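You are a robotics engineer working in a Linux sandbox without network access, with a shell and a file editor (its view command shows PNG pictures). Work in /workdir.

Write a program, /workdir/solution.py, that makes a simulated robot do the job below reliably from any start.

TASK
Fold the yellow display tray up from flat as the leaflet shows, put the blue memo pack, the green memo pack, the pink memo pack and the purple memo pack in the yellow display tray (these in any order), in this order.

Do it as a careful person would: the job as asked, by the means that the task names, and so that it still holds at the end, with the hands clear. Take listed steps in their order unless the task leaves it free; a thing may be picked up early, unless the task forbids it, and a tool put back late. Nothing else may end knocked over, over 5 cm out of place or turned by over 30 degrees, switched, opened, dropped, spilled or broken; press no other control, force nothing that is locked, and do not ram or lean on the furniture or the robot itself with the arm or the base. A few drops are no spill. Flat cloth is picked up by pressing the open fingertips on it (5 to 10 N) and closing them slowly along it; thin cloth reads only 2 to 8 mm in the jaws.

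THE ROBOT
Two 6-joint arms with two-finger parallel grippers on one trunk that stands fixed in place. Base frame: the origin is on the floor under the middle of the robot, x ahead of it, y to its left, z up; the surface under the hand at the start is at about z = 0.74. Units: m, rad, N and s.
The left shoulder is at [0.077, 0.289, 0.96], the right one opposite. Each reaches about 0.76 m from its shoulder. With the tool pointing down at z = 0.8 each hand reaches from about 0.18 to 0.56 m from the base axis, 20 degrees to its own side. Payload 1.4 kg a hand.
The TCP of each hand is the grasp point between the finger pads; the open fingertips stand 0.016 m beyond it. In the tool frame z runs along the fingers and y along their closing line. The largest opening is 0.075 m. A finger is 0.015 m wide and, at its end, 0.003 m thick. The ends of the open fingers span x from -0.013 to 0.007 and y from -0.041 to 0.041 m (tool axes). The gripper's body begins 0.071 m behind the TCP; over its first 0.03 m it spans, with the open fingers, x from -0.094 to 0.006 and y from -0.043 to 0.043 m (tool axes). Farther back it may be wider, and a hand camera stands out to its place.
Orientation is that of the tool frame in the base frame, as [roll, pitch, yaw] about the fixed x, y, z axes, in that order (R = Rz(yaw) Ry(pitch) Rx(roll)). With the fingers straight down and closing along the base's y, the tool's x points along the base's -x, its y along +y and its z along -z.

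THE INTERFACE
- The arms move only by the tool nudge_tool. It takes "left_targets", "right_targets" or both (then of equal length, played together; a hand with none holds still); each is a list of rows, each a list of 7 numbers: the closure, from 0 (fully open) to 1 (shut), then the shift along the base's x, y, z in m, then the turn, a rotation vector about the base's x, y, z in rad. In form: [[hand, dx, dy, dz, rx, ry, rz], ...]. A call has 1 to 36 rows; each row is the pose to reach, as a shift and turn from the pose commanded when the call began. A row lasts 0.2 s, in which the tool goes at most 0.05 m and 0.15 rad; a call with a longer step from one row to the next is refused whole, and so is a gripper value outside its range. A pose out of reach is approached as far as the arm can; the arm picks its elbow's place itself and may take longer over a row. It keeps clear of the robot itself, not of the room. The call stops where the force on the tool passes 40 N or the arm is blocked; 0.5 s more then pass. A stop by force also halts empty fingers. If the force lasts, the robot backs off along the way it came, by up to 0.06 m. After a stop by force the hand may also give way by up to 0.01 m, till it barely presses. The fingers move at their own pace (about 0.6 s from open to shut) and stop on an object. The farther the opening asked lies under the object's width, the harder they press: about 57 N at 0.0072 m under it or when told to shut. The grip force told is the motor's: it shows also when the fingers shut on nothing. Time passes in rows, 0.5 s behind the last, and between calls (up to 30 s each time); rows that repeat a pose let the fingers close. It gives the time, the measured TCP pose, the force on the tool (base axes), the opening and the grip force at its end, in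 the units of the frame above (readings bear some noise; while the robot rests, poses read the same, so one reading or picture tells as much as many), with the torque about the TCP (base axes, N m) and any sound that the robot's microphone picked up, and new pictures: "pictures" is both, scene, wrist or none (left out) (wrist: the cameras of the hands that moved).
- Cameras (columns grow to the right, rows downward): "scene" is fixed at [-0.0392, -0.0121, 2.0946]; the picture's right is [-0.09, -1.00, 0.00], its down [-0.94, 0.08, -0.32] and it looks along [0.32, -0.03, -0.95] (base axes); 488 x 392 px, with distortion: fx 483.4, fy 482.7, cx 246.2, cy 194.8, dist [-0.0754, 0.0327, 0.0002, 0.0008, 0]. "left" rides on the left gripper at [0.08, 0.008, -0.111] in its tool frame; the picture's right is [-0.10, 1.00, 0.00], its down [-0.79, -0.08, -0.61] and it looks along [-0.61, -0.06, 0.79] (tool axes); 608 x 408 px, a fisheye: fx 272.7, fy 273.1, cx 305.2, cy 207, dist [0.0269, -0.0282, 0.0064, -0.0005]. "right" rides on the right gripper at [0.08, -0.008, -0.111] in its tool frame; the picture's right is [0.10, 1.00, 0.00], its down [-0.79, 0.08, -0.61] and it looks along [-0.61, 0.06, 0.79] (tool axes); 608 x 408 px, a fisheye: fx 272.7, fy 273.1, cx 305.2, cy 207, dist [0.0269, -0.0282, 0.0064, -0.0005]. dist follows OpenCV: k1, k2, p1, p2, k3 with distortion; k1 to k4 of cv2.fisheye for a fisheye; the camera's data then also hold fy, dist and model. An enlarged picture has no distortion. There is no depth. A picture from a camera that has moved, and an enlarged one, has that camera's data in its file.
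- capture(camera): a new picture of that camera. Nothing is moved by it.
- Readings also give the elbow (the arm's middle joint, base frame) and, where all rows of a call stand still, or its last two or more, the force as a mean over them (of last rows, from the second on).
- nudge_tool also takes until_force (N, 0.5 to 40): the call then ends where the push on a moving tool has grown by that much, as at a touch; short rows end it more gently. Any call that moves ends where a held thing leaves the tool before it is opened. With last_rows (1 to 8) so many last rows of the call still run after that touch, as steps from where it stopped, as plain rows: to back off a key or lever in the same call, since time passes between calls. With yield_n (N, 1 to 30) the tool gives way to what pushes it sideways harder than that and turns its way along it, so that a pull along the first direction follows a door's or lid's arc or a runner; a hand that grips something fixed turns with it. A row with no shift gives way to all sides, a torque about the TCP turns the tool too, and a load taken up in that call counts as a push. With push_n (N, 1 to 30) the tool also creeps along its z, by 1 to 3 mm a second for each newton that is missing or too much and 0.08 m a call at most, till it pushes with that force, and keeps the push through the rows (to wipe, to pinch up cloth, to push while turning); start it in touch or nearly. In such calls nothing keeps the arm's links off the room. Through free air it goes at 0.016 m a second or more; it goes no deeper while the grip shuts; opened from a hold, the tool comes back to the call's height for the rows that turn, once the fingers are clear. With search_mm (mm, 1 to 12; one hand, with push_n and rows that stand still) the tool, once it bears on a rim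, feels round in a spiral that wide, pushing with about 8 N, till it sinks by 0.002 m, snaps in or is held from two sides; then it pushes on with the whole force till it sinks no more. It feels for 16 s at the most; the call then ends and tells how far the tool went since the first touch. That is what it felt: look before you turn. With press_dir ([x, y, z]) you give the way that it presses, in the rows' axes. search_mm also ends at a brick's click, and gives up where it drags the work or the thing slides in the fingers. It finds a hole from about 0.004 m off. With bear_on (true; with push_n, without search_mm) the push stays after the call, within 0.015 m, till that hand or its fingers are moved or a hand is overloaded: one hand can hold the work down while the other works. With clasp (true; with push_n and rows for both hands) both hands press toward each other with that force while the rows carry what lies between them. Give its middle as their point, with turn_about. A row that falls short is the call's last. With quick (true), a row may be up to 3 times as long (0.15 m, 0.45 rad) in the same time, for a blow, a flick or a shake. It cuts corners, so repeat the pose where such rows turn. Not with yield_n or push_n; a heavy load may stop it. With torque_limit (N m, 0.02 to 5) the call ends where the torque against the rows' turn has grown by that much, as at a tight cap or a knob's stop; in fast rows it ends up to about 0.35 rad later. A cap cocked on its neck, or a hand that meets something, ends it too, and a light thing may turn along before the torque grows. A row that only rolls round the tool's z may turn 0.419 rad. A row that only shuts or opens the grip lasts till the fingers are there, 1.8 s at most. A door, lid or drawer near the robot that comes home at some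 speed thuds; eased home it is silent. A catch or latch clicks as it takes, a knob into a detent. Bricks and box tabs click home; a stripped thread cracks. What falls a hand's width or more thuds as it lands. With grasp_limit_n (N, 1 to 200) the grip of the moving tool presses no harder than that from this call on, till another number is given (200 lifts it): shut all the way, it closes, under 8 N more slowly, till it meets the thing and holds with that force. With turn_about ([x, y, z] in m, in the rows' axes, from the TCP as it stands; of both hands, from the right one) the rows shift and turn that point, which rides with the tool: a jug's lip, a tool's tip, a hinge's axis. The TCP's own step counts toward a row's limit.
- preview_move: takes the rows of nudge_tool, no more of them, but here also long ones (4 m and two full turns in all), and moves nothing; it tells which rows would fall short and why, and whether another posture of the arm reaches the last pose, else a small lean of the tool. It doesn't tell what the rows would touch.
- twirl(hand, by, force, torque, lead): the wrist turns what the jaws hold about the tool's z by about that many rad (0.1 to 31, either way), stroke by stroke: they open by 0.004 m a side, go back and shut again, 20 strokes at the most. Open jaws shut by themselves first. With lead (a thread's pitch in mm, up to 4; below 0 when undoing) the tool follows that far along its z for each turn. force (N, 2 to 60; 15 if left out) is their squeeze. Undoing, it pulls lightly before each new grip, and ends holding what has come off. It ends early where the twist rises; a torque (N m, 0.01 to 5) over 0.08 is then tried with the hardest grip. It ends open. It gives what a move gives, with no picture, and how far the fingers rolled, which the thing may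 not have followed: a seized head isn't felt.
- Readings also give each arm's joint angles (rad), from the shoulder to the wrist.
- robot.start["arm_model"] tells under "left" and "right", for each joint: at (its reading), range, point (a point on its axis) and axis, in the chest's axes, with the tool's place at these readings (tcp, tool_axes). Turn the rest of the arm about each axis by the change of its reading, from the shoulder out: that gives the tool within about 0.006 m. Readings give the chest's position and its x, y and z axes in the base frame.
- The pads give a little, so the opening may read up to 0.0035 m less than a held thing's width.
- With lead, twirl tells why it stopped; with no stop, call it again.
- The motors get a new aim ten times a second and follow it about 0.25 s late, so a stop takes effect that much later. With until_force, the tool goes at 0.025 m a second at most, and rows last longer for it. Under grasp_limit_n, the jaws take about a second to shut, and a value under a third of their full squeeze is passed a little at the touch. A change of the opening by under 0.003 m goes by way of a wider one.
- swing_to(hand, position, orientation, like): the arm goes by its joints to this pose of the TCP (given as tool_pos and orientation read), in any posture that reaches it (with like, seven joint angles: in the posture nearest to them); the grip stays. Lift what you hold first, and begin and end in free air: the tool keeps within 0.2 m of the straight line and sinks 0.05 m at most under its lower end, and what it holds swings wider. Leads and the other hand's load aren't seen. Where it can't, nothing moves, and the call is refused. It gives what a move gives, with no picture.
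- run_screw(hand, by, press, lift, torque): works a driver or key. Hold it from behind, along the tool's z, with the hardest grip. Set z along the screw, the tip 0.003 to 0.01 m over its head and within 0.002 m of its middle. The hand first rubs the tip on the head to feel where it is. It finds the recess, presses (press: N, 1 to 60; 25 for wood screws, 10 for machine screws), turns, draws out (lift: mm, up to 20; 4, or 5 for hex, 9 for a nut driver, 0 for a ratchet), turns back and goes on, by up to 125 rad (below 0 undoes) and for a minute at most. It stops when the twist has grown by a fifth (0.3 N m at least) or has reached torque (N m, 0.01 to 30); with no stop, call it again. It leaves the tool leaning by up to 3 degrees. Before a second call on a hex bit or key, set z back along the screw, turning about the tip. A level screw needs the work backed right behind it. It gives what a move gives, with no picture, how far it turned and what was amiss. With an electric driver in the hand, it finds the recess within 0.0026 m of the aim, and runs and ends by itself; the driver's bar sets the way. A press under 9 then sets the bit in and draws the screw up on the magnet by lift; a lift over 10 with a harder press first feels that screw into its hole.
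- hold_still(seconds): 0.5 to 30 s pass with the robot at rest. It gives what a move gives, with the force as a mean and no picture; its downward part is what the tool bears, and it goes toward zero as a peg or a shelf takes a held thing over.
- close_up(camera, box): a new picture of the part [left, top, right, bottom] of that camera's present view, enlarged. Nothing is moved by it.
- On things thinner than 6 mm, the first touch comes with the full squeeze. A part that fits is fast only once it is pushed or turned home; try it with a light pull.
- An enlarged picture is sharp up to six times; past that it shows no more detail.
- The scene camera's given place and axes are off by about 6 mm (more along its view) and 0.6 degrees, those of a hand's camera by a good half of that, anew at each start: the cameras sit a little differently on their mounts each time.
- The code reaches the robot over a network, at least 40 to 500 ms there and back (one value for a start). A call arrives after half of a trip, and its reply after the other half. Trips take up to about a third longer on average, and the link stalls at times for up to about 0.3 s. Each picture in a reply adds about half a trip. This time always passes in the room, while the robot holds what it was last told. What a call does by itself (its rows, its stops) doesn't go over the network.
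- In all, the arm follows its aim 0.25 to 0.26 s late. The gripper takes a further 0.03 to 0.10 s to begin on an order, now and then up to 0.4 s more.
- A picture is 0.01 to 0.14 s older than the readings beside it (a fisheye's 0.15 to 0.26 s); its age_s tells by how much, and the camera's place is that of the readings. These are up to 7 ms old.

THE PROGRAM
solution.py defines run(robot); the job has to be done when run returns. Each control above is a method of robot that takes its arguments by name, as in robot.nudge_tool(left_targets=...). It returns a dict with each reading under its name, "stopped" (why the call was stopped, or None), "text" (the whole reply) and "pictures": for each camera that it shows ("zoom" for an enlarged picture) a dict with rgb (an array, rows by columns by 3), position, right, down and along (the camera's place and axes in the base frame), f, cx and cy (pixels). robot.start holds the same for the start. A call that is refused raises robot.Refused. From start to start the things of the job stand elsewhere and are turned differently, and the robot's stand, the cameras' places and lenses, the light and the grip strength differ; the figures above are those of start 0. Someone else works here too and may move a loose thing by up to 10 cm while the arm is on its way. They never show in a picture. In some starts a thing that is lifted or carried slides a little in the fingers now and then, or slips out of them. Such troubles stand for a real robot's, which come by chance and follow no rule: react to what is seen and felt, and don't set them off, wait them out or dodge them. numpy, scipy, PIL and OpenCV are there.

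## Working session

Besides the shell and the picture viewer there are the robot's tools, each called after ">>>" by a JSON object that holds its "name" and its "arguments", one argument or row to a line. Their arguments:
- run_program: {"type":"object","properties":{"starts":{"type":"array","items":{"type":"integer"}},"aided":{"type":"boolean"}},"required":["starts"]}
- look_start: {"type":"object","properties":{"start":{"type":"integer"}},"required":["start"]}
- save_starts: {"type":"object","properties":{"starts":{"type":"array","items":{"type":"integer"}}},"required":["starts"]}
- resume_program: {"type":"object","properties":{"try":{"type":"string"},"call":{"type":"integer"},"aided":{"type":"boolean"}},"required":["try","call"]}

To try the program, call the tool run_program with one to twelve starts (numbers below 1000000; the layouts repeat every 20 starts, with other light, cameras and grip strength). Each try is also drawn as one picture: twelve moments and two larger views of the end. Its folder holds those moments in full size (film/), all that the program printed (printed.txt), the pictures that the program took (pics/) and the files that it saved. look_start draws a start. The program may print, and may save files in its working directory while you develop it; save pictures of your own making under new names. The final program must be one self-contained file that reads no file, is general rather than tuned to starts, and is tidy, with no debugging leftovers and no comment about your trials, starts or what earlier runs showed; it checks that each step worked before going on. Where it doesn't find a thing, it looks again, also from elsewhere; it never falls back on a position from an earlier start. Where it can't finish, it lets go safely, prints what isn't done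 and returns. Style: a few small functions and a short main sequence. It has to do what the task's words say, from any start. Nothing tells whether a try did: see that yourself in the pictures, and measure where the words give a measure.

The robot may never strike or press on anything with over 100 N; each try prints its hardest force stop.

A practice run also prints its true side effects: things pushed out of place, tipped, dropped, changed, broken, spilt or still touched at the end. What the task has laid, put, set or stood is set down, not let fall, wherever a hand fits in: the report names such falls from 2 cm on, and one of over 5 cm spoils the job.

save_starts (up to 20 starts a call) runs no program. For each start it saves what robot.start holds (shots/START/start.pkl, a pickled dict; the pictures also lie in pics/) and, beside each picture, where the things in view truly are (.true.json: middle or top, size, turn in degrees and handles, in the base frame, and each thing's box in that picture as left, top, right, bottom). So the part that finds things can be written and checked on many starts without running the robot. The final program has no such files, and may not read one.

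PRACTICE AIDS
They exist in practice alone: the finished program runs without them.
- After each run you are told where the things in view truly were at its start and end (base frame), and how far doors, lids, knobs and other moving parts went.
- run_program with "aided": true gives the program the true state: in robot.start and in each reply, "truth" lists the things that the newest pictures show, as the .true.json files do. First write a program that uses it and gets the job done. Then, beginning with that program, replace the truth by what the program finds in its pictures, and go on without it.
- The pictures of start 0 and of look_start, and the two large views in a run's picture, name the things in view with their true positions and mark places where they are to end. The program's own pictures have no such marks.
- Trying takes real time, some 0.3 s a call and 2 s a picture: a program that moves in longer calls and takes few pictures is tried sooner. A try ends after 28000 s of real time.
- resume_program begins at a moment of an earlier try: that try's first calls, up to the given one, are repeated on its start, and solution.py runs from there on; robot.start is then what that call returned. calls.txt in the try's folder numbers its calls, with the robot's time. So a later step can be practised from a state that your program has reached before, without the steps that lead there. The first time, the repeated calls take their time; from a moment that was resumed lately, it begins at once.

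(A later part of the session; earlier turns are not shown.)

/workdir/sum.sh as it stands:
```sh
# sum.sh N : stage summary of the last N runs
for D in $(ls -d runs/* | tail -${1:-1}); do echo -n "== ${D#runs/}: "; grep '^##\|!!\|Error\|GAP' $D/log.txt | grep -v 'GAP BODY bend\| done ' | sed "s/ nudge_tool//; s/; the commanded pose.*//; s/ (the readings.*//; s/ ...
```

>>> {"name": "run_program", "arguments": {
  "starts": [23,20,25,28,30,31,32,34],
  "aided": true
}}

```text
start 23: the program ran to its end; ended at 897 s after 372 calls; force stops 1, the hardest at 40 N; side effects: none; picture: runs/066_start23/film.png
truly, at the start (base frame, m): yellow display tray middle [0.361, -0.109, 0.741], turned -77.0 degrees; blue memo pack middle [0.441, 0.338, 0.754], turned 69.0 degrees; yellow display tray inside top [0.365, -0.108, 0.743], turned -77.0 degrees; green memo pack middle [0.562, 0.212, 0.754], turned -101.0 degrees; pink memo pack middle [0.33, -0.443, 0.754], turned 32.0 degrees; purple memo pack middle [0.624, -0.407, 0.754], turned 26.0 degrees; yellow display tray right outer wall middle [0.393, -0.248, 0.741], turned to 0.0 degrees (shut 90.0, open 0.0); yellow display tray right wall top middle [0.399, -0.275, 0.741], turned to 0.0 degrees (shut 90.0, open 0.0); yellow display tray right front ear middle [0.278, -0.292, 0.741], turned to 0.0 degrees (shut 90.0, open 0.0); yellow display tray right inner wall middle [0.405, -0.301, 0.741], turned to 0.0 degrees (shut 90.0, open 0.0); yellow display tray front wall middle [0.241, -0.136, 0.741], turned to 0.0 degrees (shut 90.0, open 0.0); yellow display tray right back ear middle [0.515, -0.238, 0.741], turned to 0.0 degrees (shut 90.0, open 0.0); yellow display tray back wall middle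 [0.482, -0.082, 0.741], turned to 0.0 degrees (shut 90.0, open 0.0); yellow display tray left outer wall middle [0.33, 0.03, 0.741], turned to 0.0 degrees (shut 90.0, open 0.0); yellow display tray left front ear middle [0.207, 0.02, 0.741], turned to 0.0 degrees (shut 90.0, open 0.0); yellow display tray left wall top middle [0.324, 0.057, 0.741], turned to 0.0 degrees (shut 90.0, open 0.0)
truly, at the end (base frame, m): yellow display tray middle [0.366, 0.012, 0.741], turned -92.0 degrees; blue memo pack middle [0.411, 0.064, 0.757], turned -2.0 degrees; yellow display tray inside top [0.37, 0.012, 0.743], turned -92.0 degrees; green memo pack middle [0.331, 0.067, 0.757], turned 178.0 degrees; pink memo pack middle [0.404, -0.042, 0.757], turned 179.0 degrees; purple memo pack middle [0.324, -0.045, 0.757], turned 179.0 degrees; yellow display tray left wall top middle [0.37, 0.127, 0.789], turned to 92.6 degrees (shut 90.0, open 0.0); yellow display tray left outer wall middle [0.37, 0.131, 0.766], turned to 89.4 degrees (shut 90.0, open 0.0); yellow display tray left back ear middle [0.424, 0.126, 0.765], turned to 89.7 degrees (shut 90.0, open 0.0); yellow display tray right wall top middle [0.363, -0.103, 0.79], turned to 84.7 degrees (shut 90.0, open 0.0); yellow display tray left inner wall middle [0.369, 0.123, 0.766], turned to 86.5 degrees (shut 90.0, open 0.0); yellow display tray left front ear middle [0.314, 0.129, 0.767], turned to 89.7 degrees (shut 90.0, open 0.0); yellow display tray right back ear middle [0.418, -0.105, 0.765], turned to 89.7 degrees (shut 90.0, open 0.0); yellow display tray right outer wall middle [0.363, -0.107, 0.766], turned to 89.4 degrees (shut 90.0, open 0.0); yellow display tray right inner wall middle [0.363, -0.099, 0.767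], turned to 94.4 degrees (shut 90.0, open 0.0); yellow display tray right front ear middle [0.308, -0.102, 0.767], turned to 89.7 degrees (shut 90.0, open 0.0)
truly, parts that move: yellow display tray right outer wall turns from 90 (shut) to 0 (open) degrees: 0 at the start, -1.5 to 91.4 on the way, 89.4 at the end; yellow display tray right wall top turns from 90 (shut) to 0 (open) degrees: 0 at the start, -0.3 to 98.8 on the way, 84.7 at the end; yellow display tray right front ear turns from 90 (shut) to 0 (open) degrees: 0 at the start, -0.3 to 148.7 on the way, 89.7 at the end; yellow display tray right inner wall turns from 90 (shut) to 0 (open) degrees: 0 at the start, 0 to 108.7 on the way, 94.4 at the end; yellow display tray front wall turns from 90 (shut) to 0 (open) degrees: 0 at the start, 0 to 134.3 on the way, 86.1 at the end; yellow display tray right back ear turns from 90 (shut) to 0 (open) degrees: 0 at the start, -1.5 to 150.5 on the way, 89.7 at the end; yellow display tray back wall turns from 90 (shut) to 0 (open) degrees: 0 at the start, 0 to 92.3 on the way, 88.5 at the end; yellow display tray left outer wall turns from 90 (shut) to 0 (open) degrees: 0 at the start, 0 to 91.1 on the way, 89.4 at the end

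start 20: the program ran to its end; ended at 937 s after 336 calls; force stops 0; side effects: none; picture: runs/066_start20/film.png
truly, at the start (base frame, m): yellow display tray middle [0.369, -0.019, 0.741], turned -70.0 degrees; blue memo pack middle [0.377, 0.279, 0.754], turned 156.0 degrees; yellow display tray inside top [0.373, -0.017, 0.743], turned -70.0 degrees; green memo pack middle [0.497, 0.324, 0.754], turned -128.0 degrees; pink memo pack middle [0.265, -0.342, 0.754], turned 105.0 degrees; purple memo pack middle [0.366, -0.422, 0.754], turned -167.0 degrees; yellow display tray left outer wall middle [0.32, 0.115, 0.741], turned to 0.0 degrees (shut 90.0, open 0.0); yellow display tray left wall top middle [0.311, 0.141, 0.741], turned to 0.0 degrees (shut 90.0, open 0.0); yellow display tray left inner wall middle [0.301, 0.166, 0.741], turned to 0.0 degrees (shut 90.0, open 0.0); yellow display tray left front ear middle [0.2, 0.089, 0.741], turned to 0.0 degrees (shut 90.0, open 0.0); yellow display tray left back ear middle [0.428, 0.173, 0.741], turned to 0.0 degrees (shut 90.0, open 0.0); yellow display tray front wall middle [0.253, -0.061, 0.741], turned to 0.0 degrees (shut 90.0, open 0.0); yellow display tray back wall middle [0.485, 0.024, 0.741], turned to 0.0 degrees (shut 90.0, open 0.0); yellow display tray right front ear middle [0.31, -0.211, 0.741], turned to 0.0 degrees (shut 90.0, open 0.0); yellow display tray right outer wall middle [0.418, -0.152, 0.741], turned to 0.0 degrees (shut 90.0, open 0.0); yellow display tray right wall top middle [0.428, -0.178, 0.741], turned to 0.0 degrees (shut 90.0, open 0.0)
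truly, at the end (base frame, m): yellow display tray middle [0.347, -0.001, 0.741], turned -92.0 degrees; blue memo pack middle [0.391, 0.055, 0.757], turned -2.0 degrees; yellow display tray inside top [0.351, -0.001, 0.743], turned -92.0 degrees; green memo pack middle [0.31, 0.056, 0.757], turned -179.0 degrees; pink memo pack middle [0.303, -0.053, 0.757], turned 178.0 degrees; purple memo pack middle [0.383, -0.054, 0.757], turned -2.0 degrees; yellow display tray left wall top middle [0.351, 0.115, 0.79], turned to 88.9 degrees (shut 90.0, open 0.0); yellow display tray left outer wall middle [0.351, 0.118, 0.766], turned to 89.4 degrees (shut 90.0, open 0.0); yellow display tray left back ear middle [0.406, 0.113, 0.766], turned to 89.7 degrees (shut 90.0, open 0.0); yellow display tray right wall top middle [0.343, -0.116, 0.789], turned to 94.8 degrees (shut 90.0, open 0.0); yellow display tray left inner wall middle [0.351, 0.111, 0.766], turned to 90.3 degrees (shut 90.0, open 0.0); yellow display tray left front ear middle [0.295, 0.116, 0.767], turned to 89.7 degrees (shut 90.0, open 0.0); yellow display tray right back ear middle [0.398, -0.117, 0.766], turned to 89.7 degrees (shut 90.0, open 0.0); yellow display tray right outer wall middle [0.343, -0.119, 0.766], turned to 89.4 degrees (shut 90.0, open 0.0); yellow display tray right inner wall middle [0.343, -0.112, 0.765], turned to 84.4 degrees (shut 90.0, open 0.0); yellow display tray right front ear middle [0.287, -0.114, 0.767], turned to 89.7 degrees (shut 90.0, open 0.0)
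truly, parts that move: yellow display tray left outer wall turns from 90 (shut) to 0 (open) degrees: 0 at the start, 0 to 90.7 on the way, 89.4 at the end; yellow display tray left wall top turns from 90 (shut) to 0 (open) degrees: 0 at the start, -0.2 to 99.9 on the way, 88.9 at the end; yellow display tray left inner wall turns from 90 (shut) to 0 (open) degrees: 0 at the start, 0 to 110.2 on the way, 90.3 at the end; yellow display tray left front ear turns from 90 (shut) to 0 (open) degrees: 0 at the start, -14.8 to 141.2 on the way, 89.7 at the end; yellow display tray left back ear turns from 90 (shut) to 0 (open) degrees: 0 at the start, 0 to 155.9 on the way, 89.7 at the end; yellow display tray front wall turns from 90 (shut) to 0 (open) degrees: 0 at the start, 0 to 138.3 on the way, 86.1 at the end; yellow display tray back wall turns from 90 (shut) to 0 (open) degrees: 0 at the start, 0 to 96.2 on the way, 88 at the end; yellow display tray right front ear turns from 90 (shut) to 0 (open) degrees: 0 at the start, -14.8 to 148.7 on the way, 89.7 at the end

start 25: the program ran to its end; ended at 891 s after 366 calls; force stops 0; side effects: none; picture: runs/066_start25/film.png
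truly, at the start (base frame, m): yellow display tray middle [0.338, -0.1, 0.741], turned 80.0 degrees; blue memo pack middle [0.252, 0.253, 0.754], turned -101.0 degrees; yellow display tray inside top [0.334, -0.1, 0.743], turned 80.0 degrees; green memo pack middle [0.432, 0.32, 0.754], turned -21.0 degrees; pink memo pack middle [0.258, -0.434, 0.754], turned -56.0 degrees; purple memo pack middle [0.451, -0.444, 0.754], turned 73.0 degrees; yellow display tray right back ear middle [0.247, 0.078, 0.741], turned to 0.0 degrees (shut 90.0, open 0.0); yellow display tray right outer wall middle [0.363, 0.04, 0.741], turned to 0.0 degrees (shut 90.0, open 0.0); yellow display tray right wall top middle [0.368, 0.067, 0.741], turned to 0.0 degrees (shut 90.0, open 0.0); yellow display tray right inner wall middle [0.373, 0.093, 0.741], turned to 0.0 degrees (shut 90.0, open 0.0); yellow display tray left wall top middle [0.308, -0.268, 0.741], turned to 0.0 degrees (shut 90.0, open 0.0); yellow display tray left outer wall middle [0.313, -0.241, 0.741], turned to 0.0 degrees (shut 90.0, open 0.0); yellow display tray left inner wall middle [0.303, -0.294, 0.741], turned to 0.0 degrees (shut 90.0, open 0.0); yellow display tray back wall middle [0.217, -0.079, 0.741], turned to 0.0 degrees (shut 90.0, open 0.0); yellow display tray left back ear middle [0.19, -0.236, 0.741], turned to 0.0 degrees (shut 90.0, open 0.0); yellow display tray left front ear middle [0.43, -0.279, 0.741], turned to 0.0 degrees (shut 90.0, open 0.0)
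truly, at the end (base frame, m): yellow display tray middle [0.367, 0.007, 0.741], turned 90.0 degrees; blue memo pack middle [0.411, 0.061, 0.757], turned -180.0 degrees; yellow display tray inside top [0.363, 0.007, 0.743], turned 90.0 degrees; green memo pack middle [0.332, 0.062, 0.757], turned 179.0 degrees; pink memo pack middle [0.324, -0.046, 0.757], turned 0.0 degrees; purple memo pack middle [0.404, -0.048, 0.757], turned 179.0 degrees; yellow display tray right wall top middle [0.368, 0.122, 0.79], turned to 89.7 degrees (shut 90.0, open 0.0); yellow display tray right outer wall middle [0.368, 0.126, 0.766], turned to 89.4 degrees (shut 90.0, open 0.0); yellow display tray left wall top middle [0.366, -0.108, 0.789], turned to 90.8 degrees (shut 90.0, open 0.0); yellow display tray right front ear middle [0.423, 0.122, 0.765], turned to 89.7 degrees (shut 90.0, open 0.0); yellow display tray right inner wall middle [0.368, 0.118, 0.766], turned to 89.5 degrees (shut 90.0, open 0.0); yellow display tray right back ear middle [0.312, 0.122, 0.767], turned to 89.7 degrees (shut 90.0, open 0.0); yellow display tray left outer wall middle [0.366, -0.112, 0.766], turned to 89.4 degrees (shut 90.0, open 0.0); yellow display tray left front ear middle [0.421, -0.109, 0.765], turned to 89.7 degrees (shut 90.0, open 0.0); yellow display tray left inner wall middle [0.366, -0.104, 0.766], turned to 88.3 degrees (shut 90.0, open 0.0); yellow display tray left back ear middle [0.311, -0.108, 0.767], turned to 89.7 degrees (shut 90.0, open 0.0)
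truly, parts that move: yellow display tray right back ear turns from 90 (shut) to 0 (open) degrees: 0 at the start, -6.4 to 142 on the way, 89.7 at the end; yellow display tray right outer wall turns from 90 (shut) to 0 (open) degrees: 0 at the start, 0 to 90.9 on the way, 89.4 at the end; yellow display tray right wall top turns from 90 (shut) to 0 (open) degrees: 0 at the start, -0.2 to 98.8 on the way, 89.7 at the end; yellow display tray right inner wall turns from 90 (shut) to 0 (open) degrees: 0 at the start, 0 to 109.1 on the way, 89.5 at the end; yellow display tray left wall top turns from 90 (shut) to 0 (open) degrees: 0 at the start, -0.3 to 99.9 on the way, 90.8 at the end; yellow display tray left outer wall turns from 90 (shut) to 0 (open) degrees: 0 at the start, 0 to 91.8 on the way, 89.4 at the end; yellow display tray left inner wall turns from 90 (shut) to 0 (open) degrees: 0 at the start, 0 to 110 on the way, 88.3 at the end; yellow display tray back wall turns from 90 (shut) to 0 (open) degrees: 0 at the start, 0 to 135.5 on the way, 86.1 at the end

start 28: the program ran to its end; ended at 981 s after 349 calls; force stops 1, the hardest at 40 N; side effects: none; picture: runs/066_start28/film.png
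truly, at the start (base frame, m): yellow display tray middle [0.364, 0.115, 0.741], turned 105.0 degrees; blue memo pack middle [0.367, 0.439, 0.754], turned 48.0 degrees; yellow display tray inside top [0.36, 0.113, 0.743], turned 105.0 degrees; green memo pack middle [0.598, 0.379, 0.754], turned 149.0 degrees; pink memo pack middle [0.27, -0.272, 0.754], turned -128.0 degrees; purple memo pack middle [0.635, -0.264, 0.754], turned -159.0 degrees; yellow display tray left back ear middle [0.289, -0.072, 0.741], turned to 0.0 degrees (shut 90.0, open 0.0); yellow display tray back wall middle [0.246, 0.082, 0.741], turned to 0.0 degrees (shut 90.0, open 0.0); yellow display tray right outer wall middle [0.326, 0.252, 0.741], turned to 0.0 degrees (shut 90.0, open 0.0); yellow display tray right wall top middle [0.319, 0.278, 0.741], turned to 0.0 degrees (shut 90.0, open 0.0); yellow display tray left outer wall middle [0.402, -0.023, 0.741], turned to 0.0 degrees (shut 90.0, open 0.0); yellow display tray right inner wall middle [0.312, 0.304, 0.741], turned to 0.0 degrees (shut 90.0, open 0.0); yellow display tray left wall top middle [0.409, -0.049, 0.741], turned to 0.0 degrees (shut 90.0, open 0.0); yellow display tray left inner wall middle [0.417, -0.075, 0.741], turned to 0.0 degrees (shut 90.0, open 0.0); yellow display tray right back ear middle [0.204, 0.236, 0.741], turned to 0.0 degrees (shut 90.0, open 0.0); yellow display tray right front ear middle [0.439, 0.301, 0.741], turned to 0.0 degrees (shut 90.0, open 0.0)
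truly, at the end (base frame, m): yellow display tray middle [0.349, 0.003, 0.741], turned 86.0 degrees; blue memo pack middle [0.394, 0.052, 0.757], turned -3.0 degrees; yellow display tray inside top [0.345, 0.003, 0.743], turned 86.0 degrees; green memo pack middle [0.313, 0.061, 0.757], turned -4.0 degrees; pink memo pack middle [0.384, -0.051, 0.757], turned -4.0 degrees; purple memo pack middle [0.304, -0.047, 0.757], turned -3.0 degrees; yellow display tray right wall top middle [0.356, 0.118, 0.789], turned to 94.1 degrees (shut 90.0, open 0.0); yellow display tray right outer wall middle [0.356, 0.121, 0.766], turned to 89.4 degrees (shut 90.0, open 0.0); yellow display tray right front ear middle [0.411, 0.114, 0.766], turned to 89.7 degrees (shut 90.0, open 0.0); yellow display tray left wall top middle [0.341, -0.112, 0.789], turned to 93.5 degrees (shut 90.0, open 0.0); yellow display tray right inner wall middle [0.356, 0.114, 0.765], turned to 85.0 degrees (shut 90.0, open 0.0); yellow display tray right back ear middle [0.301, 0.121, 0.767], turned to 89.7 degrees (shut 90.0, open 0.0); yellow display tray left front ear middle [0.396, -0.116, 0.766], turned to 89.7 degrees (shut 90.0, open 0.0); yellow display tray left outer wall middle [0.341, -0.115, 0.766], turned to 89.4 degrees (shut 90.0, open 0.0); yellow display tray left inner wall middle [0.342, -0.108, 0.766], turned to 85.6 degrees (shut 90.0, open 0.0); yellow display tray left back ear middle [0.286, -0.109, 0.767], turned to 89.7 degrees (shut 90.0, open 0.0)
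truly, parts that move: yellow display tray left back ear turns from 90 (shut) to 0 (open) degrees: 0 at the start, -8.4 to 153.6 on the way, 89.7 at the end; yellow display tray back wall turns from 90 (shut) to 0 (open) degrees: 0 at the start, 0 to 135.6 on the way, 86.1 at the end; yellow display tray right outer wall turns from 90 (shut) to 0 (open) degrees: 0 at the start, 0 to 90.8 on the way, 89.4 at the end; yellow display tray right wall top turns from 90 (shut) to 0 (open) degrees: 0 at the start, -0.2 to 99.7 on the way, 94.1 at the end; yellow display tray left outer wall turns from 90 (shut) to 0 (open) degrees: 0 at the start, -1.9 to 92.9 on the way, 89.4 at the end; yellow display tray right inner wall turns from 90 (shut) to 0 (open) degrees: 0 at the start, 0 to 109.4 on the way, 85 at the end; yellow display tray left wall top turns from 90 (shut) to 0 (open) degrees: 0 at the start, -0.4 to 99.8 on the way, 93.5 at the end; yellow display tray left inner wall turns from 90 (shut) to 0 (open) degrees: 0 at the start, 0 to 111.9 on the way, 85.6 at the end

start 30: the program ran to its end; ended at 939 s after 387 calls; force stops 1, the hardest at 40 N; side effects: none; picture: runs/066_start30/film.png
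truly, at the start (base frame, m): yellow display tray middle [0.407, -0.028, 0.741], turned -75.0 degrees; blue memo pack middle [0.265, 0.334, 0.754], turned 126.0 degrees; yellow display tray inside top [0.411, -0.027, 0.743], turned -75.0 degrees; green memo pack middle [0.515, 0.284, 0.754], turned 143.0 degrees; pink memo pack middle [0.274, -0.313, 0.754], turned -170.0 degrees; purple memo pack middle [0.532, -0.32, 0.754], turned -156.0 degrees; yellow display tray right front ear middle [0.331, -0.214, 0.741], turned to 0.0 degrees (shut 90.0, open 0.0); yellow display tray right outer wall middle [0.444, -0.166, 0.741], turned to 0.0 degrees (shut 90.0, open 0.0); yellow display tray right wall top middle [0.451, -0.192, 0.741], turned to 0.0 degrees (shut 90.0, open 0.0); yellow display tray right inner wall middle [0.458, -0.218, 0.741], turned to 0.0 degrees (shut 90.0, open 0.0); yellow display tray front wall middle [0.288, -0.06, 0.741], turned to 0.0 degrees (shut 90.0, open 0.0); yellow display tray left front ear middle [0.249, 0.095, 0.741], turned to 0.0 degrees (shut 90.0, open 0.0); yellow display tray left outer wall middle [0.371, 0.109, 0.741], turned to 0.0 degrees (shut 90.0, open 0.0); yellow display tray left wall top middle [0.364, 0.136, 0.741], turned to 0.0 degrees (shut 90.0, open 0.0); yellow display tray left inner wall middle [0.357, 0.162, 0.741], turned to 0.0 degrees (shut 90.0, open 0.0); yellow display tray right back ear middle [0.566, -0.151, 0.741], turned to 0.0 degrees (shut 90.0, open 0.0)
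truly, at the end (base frame, m): yellow display tray middle [0.378, 0.006, 0.741], turned -90.0 degrees; blue memo pack middle [0.34, 0.06, 0.757], turned -1.0 degrees; yellow display tray inside top [0.382, 0.006, 0.743], turned -90.0 degrees; green memo pack middle [0.42, 0.061, 0.757], turned 0.0 degrees; pink memo pack middle [0.416, -0.044, 0.757], turned 0.0 degrees; purple memo pack middle [0.336, -0.051, 0.757], turned 0.0 degrees; yellow display tray left wall top middle [0.378, 0.121, 0.79], turned to 90.2 degrees (shut 90.0, open 0.0); yellow display tray right wall top middle [0.377, -0.109, 0.79], turned to 90.3 degrees (shut 90.0, open 0.0); yellow display tray left outer wall middle [0.379, 0.125, 0.766], turned to 89.4 degrees (shut 90.0, open 0.0); yellow display tray left back ear middle [0.433, 0.121, 0.765], turned to 89.7 degrees (shut 90.0, open 0.0); yellow display tray left inner wall middle [0.378, 0.118, 0.766], turned to 89.0 degrees (shut 90.0, open 0.0); yellow display tray right outer wall middle [0.377, -0.112, 0.766], turned to 89.4 degrees (shut 90.0, open 0.0); yellow display tray right back ear middle [0.431, -0.109, 0.765], turned to 89.7 degrees (shut 90.0, open 0.0); yellow display tray left front ear middle [0.323, 0.122, 0.767], turned to 89.7 degrees (shut 90.0, open 0.0); yellow display tray right inner wall middle [0.377, -0.105, 0.766], turned to 88.8 degrees (shut 90.0, open 0.0); yellow display tray right front ear middle [0.321, -0.109, 0.767], turned to 89.7 degrees (shut 90.0, open 0.0)
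truly, parts that move: yellow display tray right front ear turns from 90 (shut) to 0 (open) degrees: 0 at the start, -9.8 to 146.1 on the way, 89.7 at the end; yellow display tray right outer wall turns from 90 (shut) to 0 (open) degrees: 0 at the start, 0 to 91 on the way, 89.4 at the end; yellow display tray right wall top turns from 90 (shut) to 0 (open) degrees: 0 at the start, -0.3 to 99 on the way, 90.3 at the end; yellow display tray right inner wall turns from 90 (shut) to 0 (open) degrees: 0 at the start, 0 to 107.9 on the way, 88.8 at the end; yellow display tray front wall turns from 90 (shut) to 0 (open) degrees: 0 at the start, 0 to 135.9 on the way, 86.1 at the end; yellow display tray left front ear turns from 90 (shut) to 0 (open) degrees: 0 at the start, -9.8 to 145.1 on the way, 89.7 at the end; yellow display tray left outer wall turns from 90 (shut) to 0 (open) degrees: 0 at the start, -0.1 to 90.9 on the way, 89.4 at the end; yellow display tray left wall top turns from 90 (shut) to 0 (open) degrees: 0 at the start, -0.2 to 99.5 on the way, 90.2 at the end

start 31: the program ran to its end; ended at 862 s after 354 calls; force stops 2, the hardest at 40 N; side effects: none; picture: runs/066_start31/film.png
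truly, at the start (base frame, m): yellow display tray middle [0.387, 0.013, 0.741], turned -63.0 degrees; blue memo pack middle [0.356, 0.348, 0.754], turned 82.0 degrees; yellow display tray inside top [0.39, 0.015, 0.743], turned -63.0 degrees; green memo pack middle [0.521, 0.359, 0.754], turned -152.0 degrees; pink memo pack middle [0.29, -0.354, 0.754], turned -46.0 degrees; purple memo pack middle [0.443, -0.425, 0.754], turned -104.0 degrees; yellow display tray left outer wall middle [0.323, 0.141, 0.741], turned to 0.0 degrees (shut 90.0, open 0.0); yellow display tray left wall top middle [0.311, 0.165, 0.741], turned to 0.0 degrees (shut 90.0, open 0.0); yellow display tray left inner wall middle [0.299, 0.189, 0.741], turned to 0.0 degrees (shut 90.0, open 0.0); yellow display tray left back ear middle [0.424, 0.211, 0.741], turned to 0.0 degrees (shut 90.0, open 0.0); yellow display tray left front ear middle [0.206, 0.102, 0.741], turned to 0.0 degrees (shut 90.0, open 0.0); yellow display tray back wall middle [0.497, 0.068, 0.741], turned to 0.0 degrees (shut 90.0, open 0.0); yellow display tray front wall middle [0.276, -0.042, 0.741], turned to 0.0 degrees (shut 90.0, open 0.0); yellow display tray right front ear middle [0.349, -0.184, 0.741], turned to 0.0 degrees (shut 90.0, open 0.0); yellow display tray right outer wall middle [0.45, -0.114, 0.741], turned to 0.0 degrees (shut 90.0, open 0.0); yellow display tray right wall top middle [0.463, -0.139, 0.741], turned to 0.0 degrees (shut 90.0, open 0.0)
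truly, at the end (base frame, m): yellow display tray middle [0.353, 0.01, 0.741], turned -91.0 degrees; blue memo pack middle [0.395, 0.068, 0.757], turned -1.0 degrees; yellow display tray inside top [0.357, 0.01, 0.743], turned -91.0 degrees; green memo pack middle [0.317, 0.068, 0.757], turned 179.0 degrees; pink memo pack middle [0.313, -0.041, 0.757], turned -1.0 degrees; purple memo pack middle [0.391, -0.045, 0.757], turned -1.0 degrees; yellow display tray left wall top middle [0.355, 0.125, 0.789], turned to 94.7 degrees (shut 90.0, open 0.0); yellow display tray left back ear middle [0.411, 0.124, 0.768], turned to 89.7 degrees (shut 90.0, open 0.0); yellow display tray left outer wall middle [0.355, 0.129, 0.766], turned to 89.4 degrees (shut 90.0, open 0.0); yellow display tray left inner wall middle [0.355, 0.122, 0.765], turned to 84.5 degrees (shut 90.0, open 0.0); yellow display tray right wall top middle [0.35, -0.105, 0.79], turned to 86.0 degrees (shut 90.0, open 0.0); yellow display tray left front ear middle [0.299, 0.126, 0.767], turned to 89.7 degrees (shut 90.0, open 0.0); yellow display tray right back ear middle [0.406, -0.106, 0.768], turned to 89.7 degrees (shut 90.0, open 0.0); yellow display tray right outer wall middle [0.35, -0.108, 0.766], turned to 89.4 degrees (shut 90.0, open 0.0); yellow display tray right inner wall middle [0.35, -0.101, 0.766], turned to 93.2 degrees (shut 90.0, open 0.0); yellow display tray right front ear middle [0.294, -0.104, 0.767], turned to 89.7 degrees (shut 90.0, open 0.0)
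truly, parts that move: yellow display tray left outer wall turns from 90 (shut) to 0 (open) degrees: 0 at the start, -0.1 to 90.8 on the way, 89.4 at the end; yellow display tray left wall top turns from 90 (shut) to 0 (open) degrees: 0 at the start, -0.2 to 98.8 on the way, 94.7 at the end; yellow display tray left inner wall turns from 90 (shut) to 0 (open) degrees: 0 at the start, 0 to 109.6 on the way, 84.5 at the end; yellow display tray left back ear turns from 90 (shut) to 0 (open) degrees: 0 at the start, -0.2 to 155.7 on the way, 89.7 at the end; yellow display tray left front ear turns from 90 (shut) to 0 (open) degrees: 0 at the start, -9.9 to 144.2 on the way, 89.7 at the end; yellow display tray back wall turns from 90 (shut) to 0 (open) degrees: 0 at the start, 0 to 91.5 on the way, 85.7 at the end; yellow display tray front wall turns from 90 (shut) to 0 (open) degrees: 0 at the start, 0 to 135.9 on the way, 86 at the end; yellow display tray right front ear turns from 90 (shut) to 0 (open) degrees: 0 at the start, -9.9 to 153.3 on the way, 89.7 at the end

start 32: the program ran to its end; ended at 1135 s after 435 calls; force stops 2, the hardest at 40 N; side effects: none; picture: runs/066_start32/film.png
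truly, at the start (base frame, m): yellow display tray middle [0.377, -0.125, 0.741], turned 91.0 degrees; blue memo pack middle [0.451, 0.154, 0.754], turned 177.0 degrees; yellow display tray inside top [0.373, -0.125, 0.743], turned 91.0 degrees; green memo pack middle [0.287, 0.349, 0.754], turned 168.0 degrees; pink memo pack middle [0.269, -0.498, 0.754], turned -90.0 degrees; purple memo pack middle [0.417, -0.501, 0.754], turned -149.0 degrees; yellow display tray right back ear middle [0.252, 0.032, 0.741], turned to 0.0 degrees (shut 90.0, open 0.0); yellow display tray right outer wall middle [0.374, 0.018, 0.741], turned to 0.0 degrees (shut 90.0, open 0.0); yellow display tray right wall top middle [0.373, 0.045, 0.741], turned to 0.0 degrees (shut 90.0, open 0.0); yellow display tray right inner wall middle [0.373, 0.072, 0.741], turned to 0.0 degrees (shut 90.0, open 0.0); yellow display tray left back ear middle [0.259, -0.287, 0.741], turned to 0.0 degrees (shut 90.0, open 0.0); yellow display tray back wall middle [0.254, -0.127, 0.741], turned to 0.0 degrees (shut 90.0, open 0.0); yellow display tray left outer wall middle [0.381, -0.267, 0.741], turned to 0.0 degrees (shut 90.0, open 0.0); yellow display tray left wall top middle [0.381, -0.294, 0.741], turned to 0.0 degrees (shut 90.0, open 0.0); yellow display tray left inner wall middle [0.382, -0.321, 0.741], turned to 0.0 degrees (shut 90.0, open 0.0); yellow display tray right front ear middle [0.495, 0.038, 0.741], turned to 0.0 degrees (shut 90.0, open 0.0)
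truly, at the end (base frame, m): yellow display tray middle [0.385, 0.005, 0.741], turned 90.0 degrees; blue memo pack middle [0.428, 0.055, 0.757], turned 179.0 degrees; yellow display tray inside top [0.381, 0.005, 0.743], turned 90.0 degrees; green memo pack middle [0.347, 0.064, 0.757], turned -1.0 degrees; pink memo pack middle [0.348, -0.043, 0.757], turned 0.0 degrees; purple memo pack middle [0.425, -0.048, 0.757], turned -1.0 degrees; yellow display tray right wall top middle [0.385, 0.121, 0.79], turned to 89.4 degrees (shut 90.0, open 0.0); yellow display tray left wall top middle [0.386, -0.11, 0.789], turned to 92.4 degrees (shut 90.0, open 0.0); yellow display tray right outer wall middle [0.385, 0.124, 0.766], turned to 89.4 degrees (shut 90.0, open 0.0); yellow display tray right front ear middle [0.439, 0.121, 0.765], turned to 89.7 degrees (shut 90.0, open 0.0); yellow display tray right inner wall middle [0.385, 0.117, 0.766], turned to 89.7 degrees (shut 90.0, open 0.0); yellow display tray left outer wall middle [0.386, -0.113, 0.766], turned to 89.4 degrees (shut 90.0, open 0.0); yellow display tray right back ear middle [0.329, 0.12, 0.767], turned to 89.7 degrees (shut 90.0, open 0.0); yellow display tray left front ear middle [0.44, -0.11, 0.765], turned to 89.7 degrees (shut 90.0, open 0.0); yellow display tray left inner wall middle [0.386, -0.106, 0.766], turned to 86.7 degrees (shut 90.0, open 0.0); yellow display tray left back ear middle [0.33, -0.11, 0.767], turned to 89.7 degrees (shut 90.0, open 0.0)
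truly, parts that move: yellow display tray right back ear turns from 90 (shut) to 0 (open) degrees: 0 at the start, -9.3 to 148.3 on the way, 89.7 at the end; yellow display tray right outer wall turns from 90 (shut) to 0 (open) degrees: 0 at the start, -0.1 to 90.8 on the way, 89.4 at the end; yellow display tray right wall top turns from 90 (shut) to 0 (open) degrees: 0 at the start, -0.2 to 99.7 on the way, 89.4 at the end; yellow display tray right inner wall turns from 90 (shut) to 0 (open) degrees: 0 at the start, 0 to 110.4 on the way, 89.7 at the end; yellow display tray left back ear turns from 90 (shut) to 0 (open) degrees: 0 at the start, -9.3 to 150.3 on the way, 89.7 at the end; yellow display tray back wall turns from 90 (shut) to 0 (open) degrees: 0 at the start, 0 to 135.3 on the way, 86.1 at the end; yellow display tray left outer wall turns from 90 (shut) to 0 (open) degrees: 0 at the start, -2.1 to 92.2 on the way, 89.4 at the end; yellow display tray left wall top turns from 90 (shut) to 0 (open) degrees: 0 at the start, -0.4 to 100 on the way, 92.4 at the end

start 34: the program ran to its end; ended at 964 s after 370 calls; force stops 0; side effects: none; picture: runs/066_start34/film.png
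truly, at the start (base frame, m): yellow display tray middle [0.366, -0.047, 0.741], turned -86.0 degrees; blue memo pack middle [0.229, 0.263, 0.754], turned 170.0 degrees; yellow display tray inside top [0.37, -0.046, 0.743], turned -86.0 degrees; green memo pack middle [0.359, 0.269, 0.754], turned -1.0 degrees; pink memo pack middle [0.38, -0.482, 0.754], turned -112.0 degrees; purple memo pack middle [0.214, -0.38, 0.754], turned 129.0 degrees; yellow display tray right wall top middle [0.377, -0.216, 0.741], turned to 0.0 degrees (shut 90.0, open 0.0); yellow display tray right outer wall middle [0.375, -0.189, 0.741], turned to 0.0 degrees (shut 90.0, open 0.0); yellow display tray right inner wall middle [0.379, -0.243, 0.741], turned to 0.0 degrees (shut 90.0, open 0.0); yellow display tray right front ear middle [0.255, -0.214, 0.741], turned to 0.0 degrees (shut 90.0, open 0.0); yellow display tray left front ear middle [0.233, 0.105, 0.741], turned to 0.0 degrees (shut 90.0, open 0.0); yellow display tray front wall middle [0.243, -0.055, 0.741], turned to 0.0 degrees (shut 90.0, open 0.0); yellow display tray left outer wall middle [0.356, 0.096, 0.741], turned to 0.0 degrees (shut 90.0, open 0.0); yellow display tray right back ear middle [0.498, -0.198, 0.741], turned to 0.0 degrees (shut 90.0, open 0.0); yellow display tray left wall top middle [0.354, 0.123, 0.741], turned to 0.0 degrees (shut 90.0, open 0.0); yellow display tray left inner wall middle [0.352, 0.15, 0.741], turned to 0.0 degrees (shut 90.0, open 0.0)
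truly, at the end (base frame, m): yellow display tray middle [0.362, 0.005, 0.741], turned -89.0 degrees; blue memo pack middle [0.402, 0.061, 0.757], turned 1.0 degrees; yellow display tray inside top [0.366, 0.005, 0.743], turned -89.0 degrees; green memo pack middle [0.322, 0.059, 0.757], turned -179.0 degrees; pink memo pack middle [0.402, -0.047, 0.757], turned 1.0 degrees; purple memo pack middle [0.324, -0.049, 0.757], turned -179.0 degrees; yellow display tray left wall top middle [0.36, 0.12, 0.789], turned to 92.8 degrees (shut 90.0, open 0.0); yellow display tray right wall top middle [0.363, -0.11, 0.789], turned to 94.7 degrees (shut 90.0, open 0.0); yellow display tray left outer wall middle [0.36, 0.123, 0.766], turned to 89.4 degrees (shut 90.0, open 0.0); yellow display tray left back ear middle [0.414, 0.121, 0.765], turned to 89.7 degrees (shut 90.0, open 0.0); yellow display tray left inner wall middle [0.36, 0.116, 0.766], turned to 86.4 degrees (shut 90.0, open 0.0); yellow display tray right outer wall middle [0.363, -0.114, 0.766], turned to 89.4 degrees (shut 90.0, open 0.0); yellow display tray right back ear middle [0.418, -0.109, 0.765], turned to 89.7 degrees (shut 90.0, open 0.0); yellow display tray left front ear middle [0.304, 0.119, 0.767], turned to 89.7 degrees (shut 90.0, open 0.0); yellow display tray right inner wall middle [0.363, -0.107, 0.765], turned to 84.5 degrees (shut 90.0, open 0.0); yellow display tray right front ear middle [0.308, -0.111, 0.767], turned to 89.7 degrees (shut 90.0, open 0.0)
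truly, parts that move: yellow display tray right wall top turns from 90 (shut) to 0 (open) degrees: 0 at the start, -0.3 to 99.5 on the way, 94.7 at the end; yellow display tray right outer wall turns from 90 (shut) to 0 (open) degrees: 0 at the start, -1.2 to 91.6 on the way, 89.4 at the end; yellow display tray right inner wall turns from 90 (shut) to 0 (open) degrees: 0 at the start, 0 to 107 on the way, 84.5 at the end; yellow display tray right front ear turns from 90 (shut) to 0 (open) degrees: 0 at the start, -10.7 to 142.7 on the way, 89.7 at the end; yellow display tray left front ear turns from 90 (shut) to 0 (open) degrees: 0 at the start, -10.7 to 148.6 on the way, 89.7 at the end; yellow display tray front wall turns from 90 (shut) to 0 (open) degrees: 0 at the start, 0 to 135.3 on the way, 86.1 at the end; yellow display tray left outer wall turns from 90 (shut) to 0 (open) degrees: 0 at the start, 0 to 91.3 on the way, 89.4 at the end; yellow display tray right back ear turns from 90 (shut) to 0 (open) degrees: 0 at the start, -1.8 to 160.7 on the way, 89.7 at the end
```

```bash
cd /workdir && sh sum.sh 8 | sed 's/packs [0-9]*;/p/g; s/walls [0-9]*;/w/g' | cut -c1-500; grep -h mount $(ls -d runs/* | tail -8 | sed 's|$|/log.txt|') | tr -d '\n' | sed 's/ *mount//g'
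```

```text
== 066_start20: wwwears-1 121;ears1 141;flap1 157;flap-1 173;191 cc;end1 194;214 cc;end-1 215;ppppp
== 066_start23: ww60 ['r6 (right) 40 N;wears-1 123;ears1 143;flap1 159;flap-1 175;195 cc;end1 196;212 ['r5 (right) left;215 cc;end-1 218;p260 ['r8 (right) left;T('the pack slipped out');ppppp
== 066_start25: wwwwwears-1 153;ears1 173;flap1 189;flap-1 205;223 cc;end1 226;242 ['r6 (right) left;246 cc;end-1 247;ppppp
== 066_start28: ww58 ['r6 (right) 40 N;wears-1 120;ears1 140;flap1 156;flap-1 172;192 cc;end1 193;211 cc;end-1 214;pppppp
== 066_start30: wwwww108 ['r6 (right) 40 N;wears-1 173;ears1 193;flap1 209;flap-1 225;241 ['r5 (left) left;247 cc;end1 247;265 cc;end-1 268;ppppp
== 066_start31: ww97 ['r3 (left) 40 N;wears-1 121;ears1 141;flap1 157;flap-1 173;193 cc;end1 194;210 ['r5 (right) left;216 ['click, click', 'r17 (right) 40 N;end-1 219;pppppp
== 066_start32: ww82 ['r6 (right) 40 N;95 ['r4 (left) 40 N;101 ['r3 (right hand): the arm was blocked (hand on something outside);T('r3 (right hand): the arm was blocked (hand on something outside);wwears-1 167;ears1 187;flap1 203;flap-1 219;239 cc;end1 240;256 ['r5 (right) left;261 cc;end-1 262;281 ['r8 (left) left;T('the pack slipped out');300 ['r8 (left) left;T('the pack slipped out');pppppp
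== 066_start34: wwwwears-1 137;ears1 157;flap1 173;flap-1 189;209 cc;end1 210;228 cc;end-1 231;250 ['r8 (left) left;T('the pack slipped out');ppppp
 right [0.6 -0 0.3] left [-2.7 0.6 3.4] right [-1.2 -1.2 4.2] left [-8.9 -0.1 0.8] right [-2.4 4.1 6.2] left [1.2 -1.1 -2.3] right [-1.1 0.5 3.9] left [0 0 0] right [-0.7 0.2 3.7] left [3.5 -4 1.3] right [0.6 0.6 4.3] left [-7.6 1.9 5.8] right [-2.7 0.2 5.6] left [-3.1 -2.4 -1.1] right [0 0 0] left [2.2 4.6 -5.2]
```

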